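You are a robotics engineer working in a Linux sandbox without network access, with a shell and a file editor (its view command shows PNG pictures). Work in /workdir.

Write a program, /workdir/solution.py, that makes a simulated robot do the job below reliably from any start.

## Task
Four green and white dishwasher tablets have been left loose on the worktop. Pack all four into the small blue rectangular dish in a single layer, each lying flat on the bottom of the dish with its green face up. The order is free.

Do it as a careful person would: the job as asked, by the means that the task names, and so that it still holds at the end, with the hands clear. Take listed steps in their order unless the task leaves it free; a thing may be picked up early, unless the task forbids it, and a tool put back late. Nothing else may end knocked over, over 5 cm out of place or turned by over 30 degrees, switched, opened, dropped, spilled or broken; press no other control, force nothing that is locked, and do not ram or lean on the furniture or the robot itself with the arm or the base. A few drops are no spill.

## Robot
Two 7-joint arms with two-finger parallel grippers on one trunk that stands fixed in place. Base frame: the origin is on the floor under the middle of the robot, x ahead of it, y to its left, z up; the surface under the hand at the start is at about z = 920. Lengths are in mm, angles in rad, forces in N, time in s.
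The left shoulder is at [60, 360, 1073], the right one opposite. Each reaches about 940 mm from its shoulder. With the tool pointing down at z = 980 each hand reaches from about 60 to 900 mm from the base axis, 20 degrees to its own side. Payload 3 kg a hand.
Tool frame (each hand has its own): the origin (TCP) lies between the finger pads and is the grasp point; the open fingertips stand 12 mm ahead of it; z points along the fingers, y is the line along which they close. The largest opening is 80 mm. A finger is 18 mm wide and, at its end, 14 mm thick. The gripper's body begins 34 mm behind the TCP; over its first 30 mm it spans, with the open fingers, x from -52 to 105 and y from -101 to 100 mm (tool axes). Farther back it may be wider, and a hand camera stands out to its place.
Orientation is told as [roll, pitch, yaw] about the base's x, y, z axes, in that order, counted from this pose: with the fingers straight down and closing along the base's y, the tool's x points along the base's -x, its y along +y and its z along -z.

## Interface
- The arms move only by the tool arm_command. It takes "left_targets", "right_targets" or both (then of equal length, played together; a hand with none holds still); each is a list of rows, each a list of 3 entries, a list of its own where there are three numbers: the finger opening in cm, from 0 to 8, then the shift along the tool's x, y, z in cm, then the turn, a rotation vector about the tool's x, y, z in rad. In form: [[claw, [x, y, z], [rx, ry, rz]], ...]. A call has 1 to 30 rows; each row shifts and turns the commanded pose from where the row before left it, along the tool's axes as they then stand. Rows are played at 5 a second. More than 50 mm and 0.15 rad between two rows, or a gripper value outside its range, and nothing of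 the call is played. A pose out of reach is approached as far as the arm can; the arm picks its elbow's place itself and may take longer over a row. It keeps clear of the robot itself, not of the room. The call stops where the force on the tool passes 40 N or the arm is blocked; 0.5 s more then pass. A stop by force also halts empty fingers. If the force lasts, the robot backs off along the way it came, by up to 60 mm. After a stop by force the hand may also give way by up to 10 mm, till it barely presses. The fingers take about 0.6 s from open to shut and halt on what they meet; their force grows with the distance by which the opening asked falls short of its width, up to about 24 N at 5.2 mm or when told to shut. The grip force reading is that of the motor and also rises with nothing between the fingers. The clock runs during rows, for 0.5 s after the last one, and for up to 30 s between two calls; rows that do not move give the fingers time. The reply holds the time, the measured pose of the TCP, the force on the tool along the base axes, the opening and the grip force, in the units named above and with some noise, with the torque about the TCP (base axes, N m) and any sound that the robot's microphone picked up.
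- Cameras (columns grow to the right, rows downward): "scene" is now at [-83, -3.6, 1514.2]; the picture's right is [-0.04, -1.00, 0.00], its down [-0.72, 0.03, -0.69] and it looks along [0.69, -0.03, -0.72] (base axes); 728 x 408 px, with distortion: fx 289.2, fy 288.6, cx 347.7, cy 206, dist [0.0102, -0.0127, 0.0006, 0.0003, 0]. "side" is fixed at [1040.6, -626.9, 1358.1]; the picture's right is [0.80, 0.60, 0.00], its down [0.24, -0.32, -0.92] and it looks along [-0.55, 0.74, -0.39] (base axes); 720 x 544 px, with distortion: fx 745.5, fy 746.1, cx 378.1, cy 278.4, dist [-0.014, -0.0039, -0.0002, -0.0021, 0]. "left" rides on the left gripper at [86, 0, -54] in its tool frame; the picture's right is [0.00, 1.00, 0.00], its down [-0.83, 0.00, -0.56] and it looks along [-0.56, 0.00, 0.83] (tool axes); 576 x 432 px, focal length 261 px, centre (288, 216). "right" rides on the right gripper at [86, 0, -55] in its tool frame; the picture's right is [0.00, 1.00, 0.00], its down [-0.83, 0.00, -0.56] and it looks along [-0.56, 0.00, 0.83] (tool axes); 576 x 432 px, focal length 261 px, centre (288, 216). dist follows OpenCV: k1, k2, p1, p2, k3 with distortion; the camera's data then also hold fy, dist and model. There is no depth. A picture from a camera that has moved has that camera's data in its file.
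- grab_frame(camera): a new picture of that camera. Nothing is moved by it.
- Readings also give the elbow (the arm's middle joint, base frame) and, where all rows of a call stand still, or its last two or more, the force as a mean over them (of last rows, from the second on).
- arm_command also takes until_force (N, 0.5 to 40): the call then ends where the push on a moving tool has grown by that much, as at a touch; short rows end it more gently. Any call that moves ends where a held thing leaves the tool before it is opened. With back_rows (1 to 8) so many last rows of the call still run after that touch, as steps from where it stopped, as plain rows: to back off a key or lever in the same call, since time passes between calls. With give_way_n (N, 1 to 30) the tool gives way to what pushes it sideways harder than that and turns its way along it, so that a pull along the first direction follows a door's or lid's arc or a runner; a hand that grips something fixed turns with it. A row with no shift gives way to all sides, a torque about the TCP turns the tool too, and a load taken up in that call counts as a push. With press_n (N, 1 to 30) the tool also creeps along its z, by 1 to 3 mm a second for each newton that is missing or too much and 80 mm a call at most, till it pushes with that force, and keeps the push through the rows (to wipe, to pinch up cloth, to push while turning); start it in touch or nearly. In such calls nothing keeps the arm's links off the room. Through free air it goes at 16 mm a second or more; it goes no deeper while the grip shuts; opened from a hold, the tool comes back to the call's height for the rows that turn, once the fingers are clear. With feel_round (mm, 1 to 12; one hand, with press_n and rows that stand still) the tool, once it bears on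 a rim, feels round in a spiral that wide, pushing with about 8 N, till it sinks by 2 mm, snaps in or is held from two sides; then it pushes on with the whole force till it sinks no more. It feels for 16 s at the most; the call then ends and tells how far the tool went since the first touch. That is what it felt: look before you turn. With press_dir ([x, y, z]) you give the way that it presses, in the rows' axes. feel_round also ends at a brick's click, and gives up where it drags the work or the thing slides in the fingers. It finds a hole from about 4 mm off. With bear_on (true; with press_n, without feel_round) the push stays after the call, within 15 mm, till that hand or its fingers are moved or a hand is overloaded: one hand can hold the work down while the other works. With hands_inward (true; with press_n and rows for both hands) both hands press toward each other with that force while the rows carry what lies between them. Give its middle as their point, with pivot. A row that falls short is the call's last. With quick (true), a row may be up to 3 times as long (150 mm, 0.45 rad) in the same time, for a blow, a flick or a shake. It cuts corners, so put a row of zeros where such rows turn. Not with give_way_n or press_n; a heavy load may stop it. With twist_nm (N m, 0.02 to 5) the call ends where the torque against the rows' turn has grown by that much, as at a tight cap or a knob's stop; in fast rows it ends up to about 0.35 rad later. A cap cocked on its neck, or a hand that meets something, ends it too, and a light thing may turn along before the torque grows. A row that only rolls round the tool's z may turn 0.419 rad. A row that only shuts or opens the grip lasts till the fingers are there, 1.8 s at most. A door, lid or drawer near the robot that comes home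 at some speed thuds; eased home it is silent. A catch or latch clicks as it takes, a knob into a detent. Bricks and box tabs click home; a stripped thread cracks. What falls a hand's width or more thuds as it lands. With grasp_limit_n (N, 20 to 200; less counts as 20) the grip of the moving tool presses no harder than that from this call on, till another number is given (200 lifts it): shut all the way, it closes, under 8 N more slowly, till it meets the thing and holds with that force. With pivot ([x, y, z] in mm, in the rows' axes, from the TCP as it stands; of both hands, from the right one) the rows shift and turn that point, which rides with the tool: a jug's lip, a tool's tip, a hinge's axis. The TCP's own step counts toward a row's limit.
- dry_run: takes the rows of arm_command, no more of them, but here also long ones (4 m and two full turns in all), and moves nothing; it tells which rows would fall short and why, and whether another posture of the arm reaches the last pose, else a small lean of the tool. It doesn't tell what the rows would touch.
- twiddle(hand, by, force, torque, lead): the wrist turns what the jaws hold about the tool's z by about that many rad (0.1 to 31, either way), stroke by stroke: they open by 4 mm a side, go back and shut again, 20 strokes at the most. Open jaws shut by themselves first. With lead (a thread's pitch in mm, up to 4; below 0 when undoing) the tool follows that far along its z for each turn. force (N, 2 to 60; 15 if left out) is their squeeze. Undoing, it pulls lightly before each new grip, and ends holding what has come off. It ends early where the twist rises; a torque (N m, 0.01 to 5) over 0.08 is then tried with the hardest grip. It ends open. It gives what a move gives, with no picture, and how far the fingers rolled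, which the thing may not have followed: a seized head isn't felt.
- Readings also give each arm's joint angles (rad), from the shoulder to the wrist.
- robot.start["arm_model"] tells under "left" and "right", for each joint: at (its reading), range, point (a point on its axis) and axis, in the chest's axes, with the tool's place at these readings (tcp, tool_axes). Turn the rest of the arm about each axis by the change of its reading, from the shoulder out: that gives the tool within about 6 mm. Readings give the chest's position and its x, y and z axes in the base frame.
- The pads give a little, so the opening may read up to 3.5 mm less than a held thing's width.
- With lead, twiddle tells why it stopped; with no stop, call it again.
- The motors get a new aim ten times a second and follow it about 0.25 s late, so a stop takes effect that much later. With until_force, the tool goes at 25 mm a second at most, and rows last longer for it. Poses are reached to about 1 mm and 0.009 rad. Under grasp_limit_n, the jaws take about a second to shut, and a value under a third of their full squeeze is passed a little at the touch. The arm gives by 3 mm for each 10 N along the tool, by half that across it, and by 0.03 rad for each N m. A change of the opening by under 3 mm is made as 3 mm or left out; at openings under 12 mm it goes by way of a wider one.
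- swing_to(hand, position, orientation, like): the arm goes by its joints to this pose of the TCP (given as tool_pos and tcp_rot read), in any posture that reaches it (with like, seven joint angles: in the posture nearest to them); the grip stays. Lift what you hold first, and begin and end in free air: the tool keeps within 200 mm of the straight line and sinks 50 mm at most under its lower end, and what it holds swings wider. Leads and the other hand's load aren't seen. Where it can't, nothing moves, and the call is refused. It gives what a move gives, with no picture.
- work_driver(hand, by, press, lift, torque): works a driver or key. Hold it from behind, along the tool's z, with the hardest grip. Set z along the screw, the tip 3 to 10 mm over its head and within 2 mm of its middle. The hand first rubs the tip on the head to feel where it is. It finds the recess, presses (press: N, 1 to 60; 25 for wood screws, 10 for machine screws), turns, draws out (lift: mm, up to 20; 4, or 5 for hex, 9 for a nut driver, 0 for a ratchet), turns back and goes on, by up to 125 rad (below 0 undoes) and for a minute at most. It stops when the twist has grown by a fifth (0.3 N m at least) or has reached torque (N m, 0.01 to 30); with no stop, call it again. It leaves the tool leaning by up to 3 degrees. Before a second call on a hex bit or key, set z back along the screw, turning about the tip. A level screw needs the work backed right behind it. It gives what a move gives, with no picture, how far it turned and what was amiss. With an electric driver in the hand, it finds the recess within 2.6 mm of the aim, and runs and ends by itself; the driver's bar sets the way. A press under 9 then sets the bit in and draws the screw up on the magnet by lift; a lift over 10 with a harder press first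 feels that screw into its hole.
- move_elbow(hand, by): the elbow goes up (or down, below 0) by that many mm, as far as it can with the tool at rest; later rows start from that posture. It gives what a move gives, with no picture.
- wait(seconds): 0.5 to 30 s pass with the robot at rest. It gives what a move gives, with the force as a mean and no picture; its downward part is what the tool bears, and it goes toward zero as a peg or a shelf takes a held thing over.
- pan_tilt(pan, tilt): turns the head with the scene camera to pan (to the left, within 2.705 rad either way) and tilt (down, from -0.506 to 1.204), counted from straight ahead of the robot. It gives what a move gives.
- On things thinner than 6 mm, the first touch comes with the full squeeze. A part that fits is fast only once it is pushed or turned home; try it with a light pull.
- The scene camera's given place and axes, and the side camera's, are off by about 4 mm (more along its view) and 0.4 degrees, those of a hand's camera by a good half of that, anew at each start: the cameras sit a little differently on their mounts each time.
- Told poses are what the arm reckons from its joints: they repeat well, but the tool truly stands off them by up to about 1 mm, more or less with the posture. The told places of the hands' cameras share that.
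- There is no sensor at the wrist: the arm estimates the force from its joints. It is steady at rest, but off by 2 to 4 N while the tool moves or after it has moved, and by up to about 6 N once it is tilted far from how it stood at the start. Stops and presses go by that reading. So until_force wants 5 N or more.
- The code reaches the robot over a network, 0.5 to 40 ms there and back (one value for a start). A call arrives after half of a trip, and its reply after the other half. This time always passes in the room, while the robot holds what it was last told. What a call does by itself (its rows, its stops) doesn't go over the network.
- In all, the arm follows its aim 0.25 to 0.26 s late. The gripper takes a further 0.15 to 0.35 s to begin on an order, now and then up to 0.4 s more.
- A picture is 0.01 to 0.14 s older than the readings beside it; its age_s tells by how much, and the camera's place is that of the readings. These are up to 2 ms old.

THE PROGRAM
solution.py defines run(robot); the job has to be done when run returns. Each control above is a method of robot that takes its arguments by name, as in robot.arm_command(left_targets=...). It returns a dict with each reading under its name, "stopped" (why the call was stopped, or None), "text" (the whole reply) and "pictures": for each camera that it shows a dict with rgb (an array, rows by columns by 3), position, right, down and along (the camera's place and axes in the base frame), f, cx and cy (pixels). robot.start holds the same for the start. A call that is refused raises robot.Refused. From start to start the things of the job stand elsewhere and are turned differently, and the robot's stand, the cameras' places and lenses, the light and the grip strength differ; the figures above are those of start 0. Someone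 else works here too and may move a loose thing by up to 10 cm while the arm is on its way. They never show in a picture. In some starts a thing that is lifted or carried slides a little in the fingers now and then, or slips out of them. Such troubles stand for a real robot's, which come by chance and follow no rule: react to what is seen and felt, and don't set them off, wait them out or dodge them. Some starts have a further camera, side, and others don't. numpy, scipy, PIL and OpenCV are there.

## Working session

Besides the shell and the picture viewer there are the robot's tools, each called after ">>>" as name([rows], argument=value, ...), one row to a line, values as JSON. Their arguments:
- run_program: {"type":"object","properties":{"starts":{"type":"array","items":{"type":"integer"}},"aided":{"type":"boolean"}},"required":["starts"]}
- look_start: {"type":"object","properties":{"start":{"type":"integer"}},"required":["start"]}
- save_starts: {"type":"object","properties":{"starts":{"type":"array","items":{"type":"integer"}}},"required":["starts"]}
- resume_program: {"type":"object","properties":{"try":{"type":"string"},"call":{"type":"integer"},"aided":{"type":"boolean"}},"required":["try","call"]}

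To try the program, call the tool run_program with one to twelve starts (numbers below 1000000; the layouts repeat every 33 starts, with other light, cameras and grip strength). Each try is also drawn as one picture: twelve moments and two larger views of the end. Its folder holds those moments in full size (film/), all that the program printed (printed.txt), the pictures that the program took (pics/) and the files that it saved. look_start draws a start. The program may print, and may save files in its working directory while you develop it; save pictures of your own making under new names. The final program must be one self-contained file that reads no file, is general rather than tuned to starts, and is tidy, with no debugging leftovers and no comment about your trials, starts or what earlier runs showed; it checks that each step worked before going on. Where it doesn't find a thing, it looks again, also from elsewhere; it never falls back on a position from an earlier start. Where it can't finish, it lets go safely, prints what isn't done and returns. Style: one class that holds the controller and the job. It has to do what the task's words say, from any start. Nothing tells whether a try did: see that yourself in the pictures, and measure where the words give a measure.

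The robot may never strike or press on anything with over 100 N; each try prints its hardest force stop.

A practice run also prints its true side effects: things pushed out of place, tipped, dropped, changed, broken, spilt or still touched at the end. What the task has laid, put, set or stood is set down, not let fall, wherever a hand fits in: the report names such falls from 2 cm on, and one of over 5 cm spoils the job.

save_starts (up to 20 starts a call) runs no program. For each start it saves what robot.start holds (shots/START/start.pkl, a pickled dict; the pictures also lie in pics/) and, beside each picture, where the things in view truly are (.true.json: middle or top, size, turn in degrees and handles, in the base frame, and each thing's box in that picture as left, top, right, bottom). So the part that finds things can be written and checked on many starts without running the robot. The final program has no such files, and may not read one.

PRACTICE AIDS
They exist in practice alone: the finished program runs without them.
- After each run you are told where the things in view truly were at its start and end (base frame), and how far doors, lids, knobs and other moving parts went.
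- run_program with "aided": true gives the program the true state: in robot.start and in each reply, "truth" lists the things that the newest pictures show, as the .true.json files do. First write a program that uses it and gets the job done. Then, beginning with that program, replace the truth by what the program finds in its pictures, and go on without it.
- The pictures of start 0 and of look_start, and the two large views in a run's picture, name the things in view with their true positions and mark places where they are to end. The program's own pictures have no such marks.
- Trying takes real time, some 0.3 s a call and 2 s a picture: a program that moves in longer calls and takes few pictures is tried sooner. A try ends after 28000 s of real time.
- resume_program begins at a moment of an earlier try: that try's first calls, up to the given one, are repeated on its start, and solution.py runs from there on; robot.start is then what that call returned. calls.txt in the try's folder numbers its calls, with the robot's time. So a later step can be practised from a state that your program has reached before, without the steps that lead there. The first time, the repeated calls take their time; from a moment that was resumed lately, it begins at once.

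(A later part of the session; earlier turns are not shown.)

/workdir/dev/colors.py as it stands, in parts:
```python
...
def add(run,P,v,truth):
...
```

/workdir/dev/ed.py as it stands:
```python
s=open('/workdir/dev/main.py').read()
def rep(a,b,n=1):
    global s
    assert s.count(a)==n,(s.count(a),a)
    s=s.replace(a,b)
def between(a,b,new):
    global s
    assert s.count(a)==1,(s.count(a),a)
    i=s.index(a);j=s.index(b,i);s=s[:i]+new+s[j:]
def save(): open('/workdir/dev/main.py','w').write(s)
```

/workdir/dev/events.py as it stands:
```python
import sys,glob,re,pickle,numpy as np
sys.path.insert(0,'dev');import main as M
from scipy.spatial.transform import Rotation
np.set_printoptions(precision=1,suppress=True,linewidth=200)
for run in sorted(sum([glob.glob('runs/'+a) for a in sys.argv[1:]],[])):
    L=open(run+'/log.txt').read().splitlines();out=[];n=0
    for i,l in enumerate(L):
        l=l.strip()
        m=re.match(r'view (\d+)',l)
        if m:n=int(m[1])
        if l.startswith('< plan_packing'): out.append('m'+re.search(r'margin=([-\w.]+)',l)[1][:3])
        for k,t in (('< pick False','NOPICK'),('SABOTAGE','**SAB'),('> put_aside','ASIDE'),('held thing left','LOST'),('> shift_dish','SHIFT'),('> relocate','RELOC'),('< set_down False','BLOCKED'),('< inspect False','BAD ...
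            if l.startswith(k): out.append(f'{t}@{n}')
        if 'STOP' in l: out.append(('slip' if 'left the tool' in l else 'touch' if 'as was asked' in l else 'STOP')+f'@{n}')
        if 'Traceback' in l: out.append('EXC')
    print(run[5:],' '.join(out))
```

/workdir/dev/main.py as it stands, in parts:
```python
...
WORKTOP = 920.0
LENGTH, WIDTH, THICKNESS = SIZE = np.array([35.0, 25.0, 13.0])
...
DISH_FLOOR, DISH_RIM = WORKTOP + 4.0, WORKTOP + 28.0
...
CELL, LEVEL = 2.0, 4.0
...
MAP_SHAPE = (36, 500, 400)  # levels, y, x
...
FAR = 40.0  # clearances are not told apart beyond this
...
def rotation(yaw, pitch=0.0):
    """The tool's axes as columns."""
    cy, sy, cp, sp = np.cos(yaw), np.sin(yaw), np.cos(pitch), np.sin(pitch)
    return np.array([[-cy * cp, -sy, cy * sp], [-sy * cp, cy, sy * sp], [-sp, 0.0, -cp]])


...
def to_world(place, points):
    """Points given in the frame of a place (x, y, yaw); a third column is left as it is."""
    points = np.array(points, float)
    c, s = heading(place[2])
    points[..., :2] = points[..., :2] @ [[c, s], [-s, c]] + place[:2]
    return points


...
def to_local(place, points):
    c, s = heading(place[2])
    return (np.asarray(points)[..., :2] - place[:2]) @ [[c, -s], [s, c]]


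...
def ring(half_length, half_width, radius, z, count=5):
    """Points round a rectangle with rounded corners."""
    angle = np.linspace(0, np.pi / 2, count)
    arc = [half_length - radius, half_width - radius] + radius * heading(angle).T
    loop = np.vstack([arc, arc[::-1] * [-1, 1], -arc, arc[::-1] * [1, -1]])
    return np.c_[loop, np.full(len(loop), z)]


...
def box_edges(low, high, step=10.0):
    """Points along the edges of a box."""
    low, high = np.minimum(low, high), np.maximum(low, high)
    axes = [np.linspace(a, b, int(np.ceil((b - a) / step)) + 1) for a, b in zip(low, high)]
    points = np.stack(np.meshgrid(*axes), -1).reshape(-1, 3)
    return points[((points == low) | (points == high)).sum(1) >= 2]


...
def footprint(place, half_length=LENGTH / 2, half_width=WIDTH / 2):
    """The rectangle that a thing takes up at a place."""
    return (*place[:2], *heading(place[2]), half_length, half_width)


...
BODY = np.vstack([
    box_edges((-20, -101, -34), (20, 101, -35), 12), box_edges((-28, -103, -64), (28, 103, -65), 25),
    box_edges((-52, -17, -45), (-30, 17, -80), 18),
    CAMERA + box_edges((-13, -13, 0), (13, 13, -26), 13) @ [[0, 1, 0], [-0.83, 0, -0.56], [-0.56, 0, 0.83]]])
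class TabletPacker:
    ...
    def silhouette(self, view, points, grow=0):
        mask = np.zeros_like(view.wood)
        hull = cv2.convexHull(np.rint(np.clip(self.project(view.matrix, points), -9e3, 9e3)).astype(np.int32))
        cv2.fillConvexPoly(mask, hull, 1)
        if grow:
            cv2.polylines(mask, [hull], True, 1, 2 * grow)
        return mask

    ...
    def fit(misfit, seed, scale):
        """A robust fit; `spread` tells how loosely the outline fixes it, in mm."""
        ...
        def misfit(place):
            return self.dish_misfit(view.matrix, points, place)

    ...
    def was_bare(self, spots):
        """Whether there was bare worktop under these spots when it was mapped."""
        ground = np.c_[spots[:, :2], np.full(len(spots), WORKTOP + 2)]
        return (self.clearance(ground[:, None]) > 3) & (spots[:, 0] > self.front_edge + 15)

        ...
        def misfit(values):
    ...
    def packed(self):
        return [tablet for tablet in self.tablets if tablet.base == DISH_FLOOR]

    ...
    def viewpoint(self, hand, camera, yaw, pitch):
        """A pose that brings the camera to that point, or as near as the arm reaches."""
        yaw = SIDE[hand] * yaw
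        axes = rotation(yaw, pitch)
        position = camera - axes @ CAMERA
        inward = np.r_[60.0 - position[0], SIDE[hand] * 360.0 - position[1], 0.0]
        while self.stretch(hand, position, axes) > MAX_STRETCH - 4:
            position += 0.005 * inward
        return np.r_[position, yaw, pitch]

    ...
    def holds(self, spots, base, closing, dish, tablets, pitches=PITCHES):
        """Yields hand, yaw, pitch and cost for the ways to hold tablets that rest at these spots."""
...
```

```bash
cd /workdir; sed -n 1150,1480p dev/main.py
```

```text
        around = ring(27, 27, 27, top - 4, 6)
        wall, side = (DISH_INSIDE, 1) if self.base_at(middle) == DISH_FLOOR else (DISH_OUTSIDE, -1)

        def overlap(shift):
            return (side * ring_distance(to_local(self.dish, corners[:, :2] + shift), *wall)).max()

        options = []
        for angle, length in product(np.arange(0, 2 * np.pi, np.pi / 6), (14, 28)):
            spots = middle + np.outer(np.linspace(3, 3 + length, 4), heading(angle))
            if overlap(length * heading(angle)) > max(overlap(0), 0) + 1:
                continue
            crowding = risk(self.clearance((around + [*spots[-1], 0])[:, None], self.dish, tablets), 6.0).mean()
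            crowding -= 0.1 * heading(angle) @ favoured
            for yaw, pitch in product(np.arange(0, 2 * np.pi, np.pi / 6), (0.0, -0.21, 0.21)):
                positions = np.c_[spots, np.full(4, top - TIP_GAP)] + self.grip_offset(pitch, yaw)
                hands = [hand for hand in SIDE if self.reaches(hand, positions, yaw, pitch).all()]
                if not hands:
                    continue
                body, fingers = (positions[:, None] + shape @ rotation(yaw, pitch).T for shape in (BODY, self.fingers(0)))
                room, gap = self.clearance(body, self.dish, tablets).min(), self.clearance(fingers, self.dish).min()
                if room >= MIN_CLEARANCE and gap > 1:
                    poses = np.c_[positions, np.tile([self.wrist_yaw(hands[0], positions[0], yaw)[0], pitch], (4, 1))]
                    cost = crowding + 0.2 * risk(gap) + abs(pitch) + self.setbacks(hands[0], poses[0])
                    options.append(Record(hand=hands[0], poses=poses, cost=cost))
        return min(options, key=lambda option: option.cost, default=None)

    def plan_dish_shift(self):
        """A place close to where the dish was found at which the hand gets at all of it."""
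        outline = np.vstack([box_edges((-62, -42, WORKTOP + 14), (62, 42, WORKTOP + 15), 12)])
        least = min(self.clearance(to_world(self.dish, outline)), 8) - 1
        options = []
        for angle, turn in product(np.radians(np.arange(130, 271, 20)), (0, -DISH_TURN, DISH_TURN)):
            slide = np.r_[DISH_SHIFT * heading(angle), turn] - self.dish_slid
            goal = self.dish + slide
            way = np.linspace(self.dish, goal, 5)
            too_far = np.hypot(*slide[:2]) > DISH_SHIFT + 1 or abs(slide[2]) > DISH_TURN + 0.1
            if too_far or self.clearance(np.array([to_world(place, outline) for place in way])).min() < least:
                continue
            blocking = [tablet for tablet in self.loose() if any(
                box_gap(footprint(place, *DISH_OUTSIDE[:2]), footprint(tablet.place)) < 20 for place in way)]
            pinch = self.plan_pinch(way, [tablet for tablet in self.tablets if all(tablet is not b for b in blocking)])
            if pinch:
                packing = self.plan_packing(goal, [], step=4.0, turns=12, tries=25)
                options.append(Record(goal=goal, pinch=pinch, blocking=blocking, margin=packing.margin,
                                      cost=packing.cost + pinch.cost + 0.05 * len(blocking) + 0.1 * abs(turn)))
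        return min(options, key=lambda option: option.cost, default=None)

    def plan_pinch(self, way, tablets):
        """Where to hold the dish's wall so as to slide it along these places."""
        walls = [(u, side * 43.5, np.pi / 2) for side in (-1, 1) for u in (-38, 0, 38)]
        walls += [(side * 63.5, v, 0.0) for side in (-1, 1) for v in (-18, 18)]
        loose = [tablet for tablet in tablets if tablet.base == WORKTOP]
        best = None
        for (u, v, closing), flip, pitch, hand in product(walls, (-1, 1), PITCHES, SIDE):
            yaws = way[:, 2] + closing + flip * np.pi / 2
            positions = np.array([np.r_[to_world(place, (u, v)), DISH_RIM - 15] + self.grip_offset(pitch, yaw)
                                  for place, yaw in zip(way, yaws)])
            if not all(self.reaches(hand, position, yaw, pitch) for position, yaw in zip(positions, yaws)):
                continue
            yaws += self.wrist_yaw(hand, positions[0], yaws[0])[0] - yaws[0]
            shape = np.vstack([BODY, self.fingers(18.0)])
            points = np.array([position + shape @ rotation(yaw, pitch).T for position, yaw in zip(positions, yaws)])
            gap = min(self.clearance(points, None, loose).min(), self.clearance(points[0], None, tablets),
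                      self.clearance(points[0, :len(BODY)], way[0]))
            cost = risk(gap, 3.0) + PITCHES[pitch]
            if gap >= MIN_CLEARANCE and (best is None or cost < best.cost):
                best = Record(hand=hand, cost=cost, poses=np.c_[positions, yaws, np.full(len(way), pitch)])
        return best

    # ------------------------------------------------------------------ handling

    @staticmethod
    def above(pose, by=HOVER):
        return pose + [0, 0, by, 0, 0]

    def seize(self, grasp, corners):
        """Comes down from the hover and shuts the fingers. True if they hold the tablet that has these corners."""
        hand = grasp.hand
        self.opening[hand] = grasp.opening
        self.lower(hand, grasp.pose)
        arrived = np.linalg.norm((self.pose[hand] - grasp.pose)[:3]) < 3
        width = self.grip(hand, grasp.span - 8) if arrived else 0.0
        if abs(width - grasp.span) < 4.5:
            position, axes = self.measured(hand)
            corners = (corners - position) @ axes
            envelope = np.vstack([corners, corners + [0, 0, MAX_SLIDE - MIN_CLEARANCE]])
            self.held = Record(hand=hand, span=max(width, grasp.span), corners=corners, envelope=envelope)
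            return True
        self.grip(hand, grasp.opening)
        self.move(hand, self.above(grasp.pose), step=20.0)
        self.failures.append((hand, grasp.pose))
        self.doubt = grasp.pose[:2]
        return False

    def pick(self, grasp):
        """Takes a tablet that lies flat, after a last close look at it. True if it is in the hand."""
        hand, known = grasp.hand, grasp.tablet
        if self.travel(hand, self.above(grasp.pose), opening=grasp.opening):
            seen = [tablet for tablet in self.look(hand).tablets if place_gap(tablet.place, known.place, 20) < 8]
            tablet = seen[0] if seen and known.base == WORKTOP else known
            options = self.grasps(tablet, grasp.span, (grasp.pose[4],)) if seen or known.base == DISH_FLOOR else []
            for option in options:
                if option.hand == hand and abs(option.pose[3] - grasp.pose[3]) < 0.5:
                    self.forget(tablet)
                    return self.seize(option, lying(tablet.place, tablet.base + THICKNESS / 2, BLOCK))
        self.failures.append((hand, grasp.pose))
        self.doubt = known.place[:2]
        return False

    def still_held(self):
        """Checks the grip; if the tablet has slipped out, notes where."""
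        hand = self.held.hand
        if self.readings[hand + "_grip_width"] < self.held.span - 5.5:
            self.held, self.doubt = None, self.pose[hand][:2]
        return self.held is not None

    def resting_pose(self, spot, base, yaw, pitch):
        """The pose at which the held tablet just stands on that spot."""
        corners = self.held.corners @ rotation(yaw, pitch).T
        height = max(0.2 - corners[:, 2].min(), self.grip_offset(pitch, yaw)[2] - TIP_GAP + 1)
        position = np.r_[spot - corners.mean(0)[:2], base + height]
        return np.r_[position, self.wrist_yaw(self.held.hand, position, yaw)[0], pitch]

    def carry(self, goal):
        """Brings the held tablet over the goal and looks. The view, or None if it did not get there."""
        hand = self.held.hand
        over = np.r_[goal[:2], goal[2] + DISH_RIM + MAX_SLIDE + 4 - self.base_at(goal[:2]), goal[3:]]
        for _ in range(3):
            arrived = self.travel(hand, over)
            if not self.still_held():
                return None
            if arrived:
                return self.look(hand)
        return None

    def set_down(self, goal):
        """Lowers the held tablet and lets go once it stands; lifts it again if it meets something too soon."""
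        hand, start = self.held.hand, self.pose[self.held.hand]
        self.lower(hand, goal)
        if self.still_held() and self.pose[hand][2] > goal[2] + MAX_SLIDE:
            self.failures.append((hand, goal))
            self.move(hand, np.r_[goal[:2], start[2], goal[3:]], step=20.0)
            self.still_held()
        else:
            self.let_go(hand)

    def let_go(self, hand):
        if self.held:
            self.grip(hand, self.held.span + 2 * RELEASE_GAP)
        self.held = None
        self.rise(hand, HOVER)

    def put_aside(self, pitch):
        """Sets the held tablet down on a free spot of the worktop, with the hand at that pitch."""
        hand = self.held.hand
        for _ in range(4):
            goal = self.spare_pose(pitch)
            if self.carry(goal) and self.room_at(goal) > 3:
                self.set_down(goal)
            if not self.held:
                break
            self.failures.append((hand, goal))
        self.abandon()
        self.doubt = self.pose[hand][:2]

    def abandon(self):
        """Lowers whatever is held until it bears on something, and lets go."""
        if self.held:
            hand, pose = self.held.hand, self.pose[self.held.hand]
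            self.lower(hand, np.r_[pose[:2], self.resting_pose(pose[:2], WORKTOP, *pose[3:])[2], pose[3:]])
            self.let_go(hand)

    def pack(self, grasp, slot, goal):
        """Takes one tablet into its slot, or aside if the dish is no longer where it was."""
        dish, pitch = self.dish, goal[4]
        if not self.pick(grasp):
            return

        def slot_pose():
            return self.resting_pose(to_world(self.dish, slot[:2]), DISH_FLOOR, goal[3] + self.dish[2] - dish[2], pitch)

        for height in (0, 50):
            view = self.carry(self.above(slot_pose(), height)) if place_gap(dish, self.dish, 60) < 8 else None
            if view is None or view.dish:
                break
        if view and view.dish and place_gap(dish, self.dish, 60) < 8:
            self.set_down(slot_pose())
        if self.held:
            self.failures.append((grasp.hand, goal))
            self.put_aside(pitch)

    def relocate(self, tablets):
        """Moves one of these tablets to a free spot, from where any grasp is open. False if none can be moved."""
        grasps = [grasp for tablet in tablets for span in (WIDTH, LENGTH) for grasp in self.grasps(tablet, span)]
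        if grasps:
            grasp = min(grasps, key=lambda grasp: grasp.cost)
            if self.pick(grasp):
                self.put_aside(grasp.pose[4])
            return True
        for tablet in tablets:
            others = [other for other in self.tablets if other is not tablet]
            drag = self.plan_drag(lying(tablet.place, tablet.base + THICKNESS / 2, BLOCK), others)
            if drag:
                self.forget(tablet)
                self.drag(drag.hand, drag.poses)
                return True
        return False

    def drag(self, hand, poses):
        """Presses lightly on a tablet with shut fingers and draws it along."""
        self.failures.append((hand, poses[0]))
        if self.travel(hand, self.above(poses[0], 35), opening=0.0):
            touched = not self.lower(hand, self.above(poses[0], -8))
            if touched and self.pose[hand][2] < poses[0][2] + 6:
                self.move(hand, self.pose[hand] + poses[-1] - poses[0], step=4.0, press_n=4.0)
        self.doubt = self.pose[hand][:2]
        self.move(hand, self.above(np.r_[self.pose[hand][:2], poses[0][2:]], 35), step=20.0)

    def rescue(self, stray):
        """Takes a tablet that leans, stands or lies face down one step towards lying green side up."""
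        self.doubt = stray.middle[:2]
        misses = sum(np.hypot(*(tried[:2] - stray.middle[:2])) < 20 for _, tried in self.failures)
        # Drawn this way, it slides off what it leans on, or falls over onto its white side.
        favoured = stray.axes[:2, 2] * (1 if stray.axes[2, 2] > 0.5 else -1)
        drag = self.plan_drag(stray.corners, self.tablets, favoured)
        grasp = self.plan_righting(stray, self.tablets)
        if grasp and (misses % 3 < 2 or drag is None):
            self.travel(grasp.hand, self.above(grasp.pose), opening=grasp.opening)
            if self.seize(grasp, stray.corners):
                self.put_aside(grasp.end_pitch)
            return True
        neighbours = [tablet for tablet in self.tablets if np.hypot(*(tablet.place - stray.middle)[:2]) < 60]
        if neighbours and grasp is None and (drag is None or self.plan_righting(stray, [])):
            self.tablets.append(Record(place=stray.place, base=stray.corners[:, 2].max() - THICKNESS))
            if self.relocate(neighbours):
                return True
        if drag:
            self.drag(drag.hand, drag.poses)
        return drag is not None

    def shift_dish(self, shift):
        """Slides the dish by its wall."""
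        hand, poses, dish = shift.pinch.hand, shift.pinch.poses, self.dish
        self.travel(hand, self.above(poses[0]), opening=80.0)
        self.look(hand)
        if place_gap(dish, self.dish, 60) > 5:
            return
        self.grip(hand, 18.0)
        if self.lower(hand, poses[0]) and self.grip(hand, 0.0) < 6:
            self.move(hand, *poses[1:], step=5.0, until_force=12.0)
            share = np.linalg.norm((self.pose[hand] - poses[0])[:2]) / np.linalg.norm((poses[-1] - poses[0])[:2])
            slide = min(share, 1) * (shift.goal - dish)
            self.dish_slid += slide
            self.move_dish(self.dish + slide)
        self.grip(hand, 14.0)
        self.rise(hand, HOVER)

    # ------------------------------------------------------------------ the job

    def pack_next(self):
        """Packs one tablet, or makes the room that this needs. False if nothing can be done."""
        packing = self.plan_packing(self.dish, self.tablets)
        if packing.margin < (MIN_MARGIN if self.packed() else GOOD_MARGIN):
            shift = self.plan_dish_shift()
            if shift and shift.margin > max(packing.margin + 1, 0) and place_gap(shift.goal, self.dish, 60) > 8:
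                if shift.blocking:
                    return self.relocate(shift.blocking)
                self.shift_dish(shift)
                return True
        if packing.margin < 0:
            return self.relocate(self.packed())
        grasp, goal = self.plan_transfer(packing.slots[0])
        if grasp is None:
            hemmed_in = [tablet for tablet in self.loose() if not self.grasps(tablet, packing.slots[0][3])]
            for tablet in hemmed_in:
                self.look_round(tablet.place[:2])
            grasp, goal = self.plan_transfer(packing.slots[0])
        if grasp is None:
            return self.relocate(self.loose())
        self.pack(grasp, packing.slots[0], goal)
        return True

    def account_for_all(self):
        """Looks for missing tablets, first where one was last handled. Returns one that needs righting, if any."""
        doubt, self.doubt = self.doubt, None
        stray = None if doubt is None else self.examine(doubt)
        spots = [self.dish[:2]]
        if not self.loose():
            worktop = np.array(list(product(self.front_edge + np.array([90, 260]), np.linspace(-320, 320, 5))))
            spots += list(worktop[np.argsort(np.hypot(*(worktop - spots[0]).T))])
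        for spot in spots:
            if stray is None and len(self.tablets) < COUNT:
                stray = self.examine(spot)
        return stray

    def work(self):
        """True once all tablets have been seen lying in the dish."""
        self.survey([self.make_view(hand, self.robot.start["pictures"][hand]) for hand in SIDE])
        idle = 0
        for _ in range(MAX_STEPS):
            if not self.inspect():
                return False
            stray = self.account_for_all()
            if len(self.packed()) >= COUNT:
                return True
            acted = (stray and self.rescue(stray)) or (self.loose() and self.pack_next())
            idle = 0 if acted else idle + 1
            if idle == 3:
                return False
        return False

    def run(self):
        try:
            done = self.work()
        except self.robot.Refused as refusal:
            print(f"A move was refused: {refusal}")
            done = False
        self.abandon()
        for hand in SIDE:
            self.park(hand)
        if done:
            print("All four tablets lie flat in the dish, green face up.")
        elif self.dish is None:
            print("Not done: the dish was not found.")
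        else:
            print(f"Not done: only {len(self.packed())} of {COUNT} tablets were seen lying flat in the dish.")


def run(robot):
    TabletPacker(robot).run()
```

```bash
cd /workdir; python3 - <<'E'
import ast,re
s=open('dev/main.py').read()
t=ast.parse(s)
names=set()
for n in ast.walk(t):
    if isinstance(n,(ast.FunctionDef,)): names.add(n.name)
    if isinstance(n,ast.Name) and isinstance(n.ctx,ast.Store): names.add(n.id)
    if isinstance(n,ast.arg): names.add(n.arg)
    if isinstance(n,ast.Attribute) and isinstance(n.ctx,ast.Store): names.add(n.attr)
    if isinstance(n,ast.keyword) and n.arg: names.add(n.arg)
for k in sorted(names):
    if len(re.findall(r'\b'+k+r'\b',s))<2: print('once',k)
# per function unused locals
for f in ast.walk(t):
    if isinstance(f,ast.FunctionDef):
        st={n.id for n in ast.walk(f) if isinstance(n,ast.Name) and isinstance(n.ctx,ast.Store)}|{a.arg for a in f.args.args}
        ld={n.id for n in ast.walk(f) if isinstance(n,ast.Name) and isinstance(n.ctx,ast.Load)}
        u=st-ld-{'_','self'}
        if u: print(f.name,u)
for i,l in enumerate(s.split('\n'),1):
    if len(l)>120: print(i,len(l),l)
E
python3 dev/events.py '017*' | head -120
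```

```text
once GREEN_SHAPE
once __init__
once borderType
once cval
once ftol
once keepdims
once mode
once press_n
once returnPoints
once xtol
158 121 TABLET_SHAPE = np.vstack([ring(15.2, 10.2, 1.0, THICKNESS, 3)] + [ring(17.3, 12.3, 2.3, z, 3) for z in (11.1, 8.3, 1.0)])
529 123         best = min((self.fit(misfit, seed, (1, 1, 1 / 60)) for seed in seeds + ([] if self.dish is None else [self.dish])),
538 128             best = self.fit(lambda place: np.r_[misfit(place), (place - self.dish) * [0.7, 0.7, 40]], self.dish, (1, 1, 1 / 60))
564 123         cells, stamp_cells = (np.moveaxis(np.mgrid[span, span][::-1], 0, -1) for span in (slice(2 * size), slice(-25, 26)))
687 123             borders = [self.silhouette(view, stray.corners, 6) > self.silhouette(view, stray.corners, 3) for view in views]
688 124             spill = np.mean([(vote.white[border] > 0).sum() / max(border.sum(), 1) for vote, border in zip(votes, borders)])
690 121             if stray.area > max(130, share * stray.extent) and spill < 0.5 and self.was_bare(stray.corners).mean() > 0.6:
819 121             layer = cv2.warpPerspective(labels, matrix, MAP_SHAPE[:0:-1], flags=cv2.WARP_INVERSE_MAP | cv2.INTER_NEAREST)
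836 121         flat = [cv2.distanceTransform((~layer).astype(np.uint8), cv2.DIST_L2, 5).clip(max=FAR) * CELL for layer in solid]
978 126         packed = [footprint((*to_local(self.dish, tablet.place), tablet.place[2] - self.dish[2])) for tablet in self.packed()]
984 126             corners = to_world((0, 0, closing), np.array(list(product((-1, 1), (-1, 1)))) * [span, LENGTH + WIDTH - span] / 2)
1035 121                 best = Record(cost=cost, margin=np.r_[gaps, choices[order, 4]].min(), slots=choices[order].astype(float))
1043 123         for hand, yaw, pitch, cost in self.holds(tablet.place[None, :2], tablet.base, closing, self.dish, others, pitches):
1070 122         for hand, yaw, pitch, cost in self.holds(spot[None], DISH_FLOOR, self.dish[2] + slot[2], self.dish, self.tablets):
1168 122                 body, fingers = (positions[:, None] + shape @ rotation(yaw, pitch).T for shape in (BODY, self.fingers(0)))
017_start135 survey@0 m3.3 m2.3 m3.5 **SAB@18 exam@20 RESCUE@24 ASIDE@24 exam@27 m3.5 **SAB@33 exam@35 m1.3 slip@40 exam@42 m1.5 **SAB@48 exam@50
017_start161 survey@0 m4.5 NOPICK@9 exam@11 m4.5 touch@17 m4.5 **SAB@21 exam@23 RESCUE@27 ASIDE@27 exam@30 m4.5 **SAB@36 exam@38 m-3. RELOC@42 ASIDE@43 touch@44 exam@46 m-3. SHIFT@50 m1.5 **SAB@55 exam@57 m5.8 NOPICK@62 exam@64 m5.8 touch@70
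017_start162 survey@0 m4.3 slip@9 exam@11 m3.7 touch@17 m4.3 **SAB@21 exam@23 RESCUE@27 ASIDE@27 touch@28 exam@30 m4.3 **SAB@36 exam@38 RESCUE@42 DRAG@42 touch@42 exam@44 RESCUE@48 ASIDE@48 exam@51 RESCUE@55 ASIDE@55 exam@58 RESCUE@62 ASIDE@62 exam@65 m4.3 **SAB@71 exam@73 m0.2 m0.2
017_start163 survey@0 m5.8 NOPICK@9 exam@11 m5.8 **SAB@17 exam@19 m4.1 **SAB@25 exam@27 RESCUE@31 DRAG@31 touch@31 exam@33 RESCUE@37 ASIDE@37 exam@40 m3.2 NOPICK@45 exam@47 m3.8 touch@53 m3.8 RELOC@63 NOPICK@63 exam@65 m3.2 RELOC@77 ASIDE@78 exam@81 m3.8 **SAB@87 exam@89 RESCUE@93 ASIDE@93 exam@96 m3.8 touch@102 m6.0
017_start164 survey@0 m3.0 NOPICK@9 exam@11 m3.0 m3.0 **SAB@21 exam@23 m3.0 m3.7 RELOC@31 ASIDE@32 exam@35 m3.7 **SAB@41 exam@43 exam@47 RESCUE@51 ASIDE@51 exam@54 m3.7
017_start166 survey@0 m4.0 m3.0 **SAB@14 exam@16 RESCUE@20 ASIDE@20 exam@23 m3.0 **SAB@29 exam@31 RESCUE@35 touch@35 NOSEIZE@35 exam@37 RESCUE@41 ASIDE@41 exam@44 RESCUE@48 ASIDE@48 exam@51 m3.1 **SAB@57 exam@59 RESCUE@63 DRAG@63 touch@63 exam@65 RESCUE@69 RELOC@69 DRAG@69 touch@69 exam@71 RESCUE@75 ASIDE@75 exam@78 RESCUE@82 ASIDE@82 exam@85 m1.7 m2.5 m3.4
017_start169 survey@0 m3.2 **SAB@10 exam@12 RESCUE@16 DRAG@16 exam@18 RESCUE@22 ASIDE@22 exam@25 RESCUE@29 ASIDE@29 exam@32 m4.3 m4.3 m4.3 **SAB@46 exam@48 RESCUE@52 ASIDE@52 touch@53 exam@55 m4.3 **SAB@61 exam@63 m1.8
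017_start173 survey@0 m5.8 m6.0 **SAB@14 exam@16 m1.0 m1.5
```

```bash
cd /workdir; cp dev/main.py dev/main_before_tidy.py; python3 - <<'E'
exec(open('/workdir/dev/ed.py').read())
rep('''TABLET_SHAPE = np.vstack([ring(15.2, 10.2, 1.0, THICKNESS, 3)] + [ring(17.3, 12.3, 2.3, z, 3) for z in (11.1, 8.3, 1.0)])
GREEN_SHAPE = TABLET_SHAPE[:36]
''','''# From the top down: the top face, the end of its bevel, the end of the green layer and the underside.
TABLET_SHAPE = np.vstack([ring(15.2, 10.2, 1.0, THICKNESS, 3),
                          *(ring(17.3, 12.3, 2.3, z, 3) for z in (11.1, 8.3, 1.0))])
''')
rep('''        best = min((self.fit(misfit, seed, (1, 1, 1 / 60)) for seed in seeds + ([] if self.dish is None else [self.dish])),
                   key=lambda fit: fit.cost)
''','''        seeds += [] if self.dish is None else [self.dish]
        scale = (1, 1, 1 / 60)
        best = min((self.fit(misfit, seed, scale) for seed in seeds), key=lambda fit: fit.cost)
''')
rep('''            best = self.fit(lambda place: np.r_[misfit(place), (place - self.dish) * [0.7, 0.7, 40]], self.dish, (1, 1, 1 / 60))
''','''            best = self.fit(lambda place: np.r_[misfit(place), (place - self.dish) * [0.7, 0.7, 40]], self.dish, scale)
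''')
rep('''        cells, stamp_cells = (np.moveaxis(np.mgrid[span, span][::-1], 0, -1) for span in (slice(2 * size), slice(-25, 26)))
''','''        cells, stamp_cells = (np.moveaxis(np.mgrid[span, span][::-1], 0, -1)
                              for span in (slice(2 * size), slice(-25, 26)))
''')
rep('''            borders = [self.silhouette(view, stray.corners, 6) > self.silhouette(view, stray.corners, 3) for view in views]
            spill = np.mean([(vote.white[border] > 0).sum() / max(border.sum(), 1) for vote, border in zip(votes, borders)])
            share = 0.6 if stray.axes[2, 2] < -0.8 else 0.4  # other things may be white, too
            if stray.area > max(130, share * stray.extent) and spill < 0.5 and self.was_bare(stray.corners).mean() > 0.6:
                found.append(stray)
''','''            borders = [self.silhouette(view, stray.corners, 6) > self.silhouette(view, stray.corners, 3)
                       for view in views]
            spill = np.mean([(vote.white[border] > 0).sum() / max(border.sum(), 1)
                             for vote, border in zip(votes, borders)])
            share = 0.6 if stray.axes[2, 2] < -0.8 else 0.4  # other things may be white, too
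            borne_out = stray.area > max(130, share * stray.extent) and spill < 0.5
            if borne_out and self.was_bare(stray.corners).mean() > 0.6:
                found.append(stray)
''')
rep('''            layer = cv2.warpPerspective(labels, matrix, MAP_SHAPE[:0:-1], flags=cv2.WARP_INVERSE_MAP | cv2.INTER_NEAREST)
''','''            layer = cv2.warpPerspective(labels, matrix, MAP_SHAPE[:0:-1],
                                        flags=cv2.WARP_INVERSE_MAP | cv2.INTER_NEAREST)
''')
rep('''        flat = [cv2.distanceTransform((~layer).astype(np.uint8), cv2.DIST_L2, 5).clip(max=FAR) * CELL for layer in solid]
''','''        flat = [cv2.distanceTransform(np.uint8(~layer), cv2.DIST_L2, 5).clip(max=FAR) * CELL for layer in solid]
''')
rep('''        packed = [footprint((*to_local(self.dish, tablet.place), tablet.place[2] - self.dish[2])) for tablet in self.packed()]
''','''        packed = [footprint((*to_local(self.dish, tablet.place), tablet.place[2] - self.dish[2]))
                  for tablet in self.packed()]
''')
rep('''            corners = to_world((0, 0, closing), np.array(list(product((-1, 1), (-1, 1)))) * [span, LENGTH + WIDTH - span] / 2)
''','''            sides = np.array([span, LENGTH + WIDTH - span])
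            corners = to_world((0, 0, closing), list(product((-0.5, 0.5), repeat=2)) * sides)
''')
rep('''                best = Record(cost=cost, margin=np.r_[gaps, choices[order, 4]].min(), slots=choices[order].astype(float))
''','''                slots = choices[order].astype(float)
                best = Record(cost=cost, margin=np.r_[gaps, slots[:, 4]].min(), slots=slots)
''')
rep('''        for hand, yaw, pitch, cost in self.holds(tablet.place[None, :2], tablet.base, closing, self.dish, others, pitches):
''','''        holds = self.holds(tablet.place[None, :2], tablet.base, closing, self.dish, others, pitches)
        for hand, yaw, pitch, cost in holds:
''')
rep('''        for hand, yaw, pitch, cost in self.holds(spot[None], DISH_FLOOR, self.dish[2] + slot[2], self.dish, self.tablets):
''','''        holds = self.holds(spot[None], DISH_FLOOR, self.dish[2] + slot[2], self.dish, self.tablets)
        for hand, yaw, pitch, cost in holds:
''')
rep('''                body, fingers = (positions[:, None] + shape @ rotation(yaw, pitch).T for shape in (BODY, self.fingers(0)))
''','''                axes = rotation(yaw, pitch)
                body, fingers = (positions[:, None] + shape @ axes.T for shape in (BODY, self.fingers(0)))
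''')
rep('''np.vstack([box_edges((-62, -42, WORKTOP + 14), (62, 42, WORKTOP + 15), 12)])''','''box_edges((-62, -42, WORKTOP + 14), (62, 42, WORKTOP + 15), 12)''')
save()
E
awk 'length>120{print FILENAME": "FNR}' dev/main.py; python3 -c "
import numpy as np
from itertools import product
print(list(product((-0.5, 0.5), repeat=2)) * np.array([25.,35.]))
import importlib.util,sys
sp=importlib.util.spec_from_file_location('m','dev/main.py');m=importlib.util.module_from_spec(sp);sp.loader.exec_module(m);print(m.TABLET_SHAPE.shape)"; cp dev/main.py solution.py; cat dev/wrap.py | head -80
```

```text
[[-12.5 -17.5]
 [-12.5  17.5]
 [ 12.5 -17.5]
 [ 12.5  17.5]]
(48, 3)


# ---- development wrapper
import pickle as _pickle, time as _time, traceback as _tb
_log = None
_depth = [0]
np.set_printoptions(precision=2, suppress=True, linewidth=200)


def _say(*a):
    print("  " * _depth[0], *a, file=_log, flush=True)


def _short(x):
    if isinstance(x, Record):
        keys = [k for k in ("hand", "place", "base", "pose", "span", "opening", "cost", "margin", "goal", "slots", "pitch", "end_pitch", "middle", "axes") if hasattr(x, k)]
        return "{" + ", ".join(f"{k}={_short(getattr(x, k))}" for k in keys) + "}"
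    if isinstance(x, (list, tuple)):
        return "[" + ", ".join(_short(y) for y in x) + "]"
    if isinstance(x, (float, np.floating)):
        return f"{x:.2f}"
    return str(x).replace("\n", " ")


def _trace(name):
    if not hasattr(TabletPacker, name):
        return
    f = getattr(TabletPacker, name)

    def g(self, *a, **k):
        t = _time.process_time()
        if name == "plan_packing" and k:
            return f(self, *a, **k)
        _say(f"> {name} t={self.readings['time']:.1f}", "" if name in ("survey", "plan_packing", "find_stray", "plan_drag", "seize") else _short(a), k or "")
        _depth[0] += 1
        try:
            r = f(self, *a, **k)
        finally:
            _depth[0] -= 1
        if r is not None:
            _say(f"< {name}", "view" if hasattr(r, "picture") else _short(r), f"cpu {_time.process_time() - t:.1f}")
        return r
    setattr(TabletPacker, name, g)


for _n in ("survey search plan_packing plan_transfer plan_dish_shift pick carry set_down put_aside relocate shift_dish "
           "inspect travel rescue examine abandon drag seize plan_righting plan_drag find_stray").split():
    _trace(_n)
_absorb = TabletPacker.absorb


def _err(place, truth, z):
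    truth = [t for t in truth if "tablet" in t["name"] and "centre" in t and "yaw" in t]
    if not truth:
        return ""
    t = min(truth, key=lambda t: np.hypot(*(place[:2] - t["centre"][:2])))
    return "err%s" % np.r_[place[:2] - t["centre"][:2], np.degrees(half_turn(place[2] - np.radians(t["yaw"])))].round(1)


def _absorb2(self, view):
    _absorb(self, view)
    truth = view.picture.get("truth") or []
    _say("view", view.picture.get("n"), view.hand, "dish", view.dish and (_short(view.dish.place), _err(view.dish.place, truth, 0)),
         [(_short(t.place), t.base, _err(t.place, truth, 0)) for t in view.tablets], "known", len(self.loose()), len(self.packed()),
         )
    odd = [(t["centre"], t.get("tilt"), t.get("yaw")) for t in truth if t["name"] == "dishwasher tablet" and "centre" in t and (t.get("tilt", 0) > 4 or t["centre"][2] > 932.5) and not self.held]
    if odd and odd != getattr(self, "_odd", None):
        _say("TRUE odd", odd)
        self._odd = odd


TabletPacker.absorb = _absorb2


class _Robot:
    def __init__(self, robot):
        self.r, self.start, self.Refused, self.n, self.last, self.k = robot, robot.start, robot.Refused, 0, robot.start, 0
        _pickle.dump(robot.start, open("start.pkl", "wb"))

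    def grab_frame(self, camera):
```

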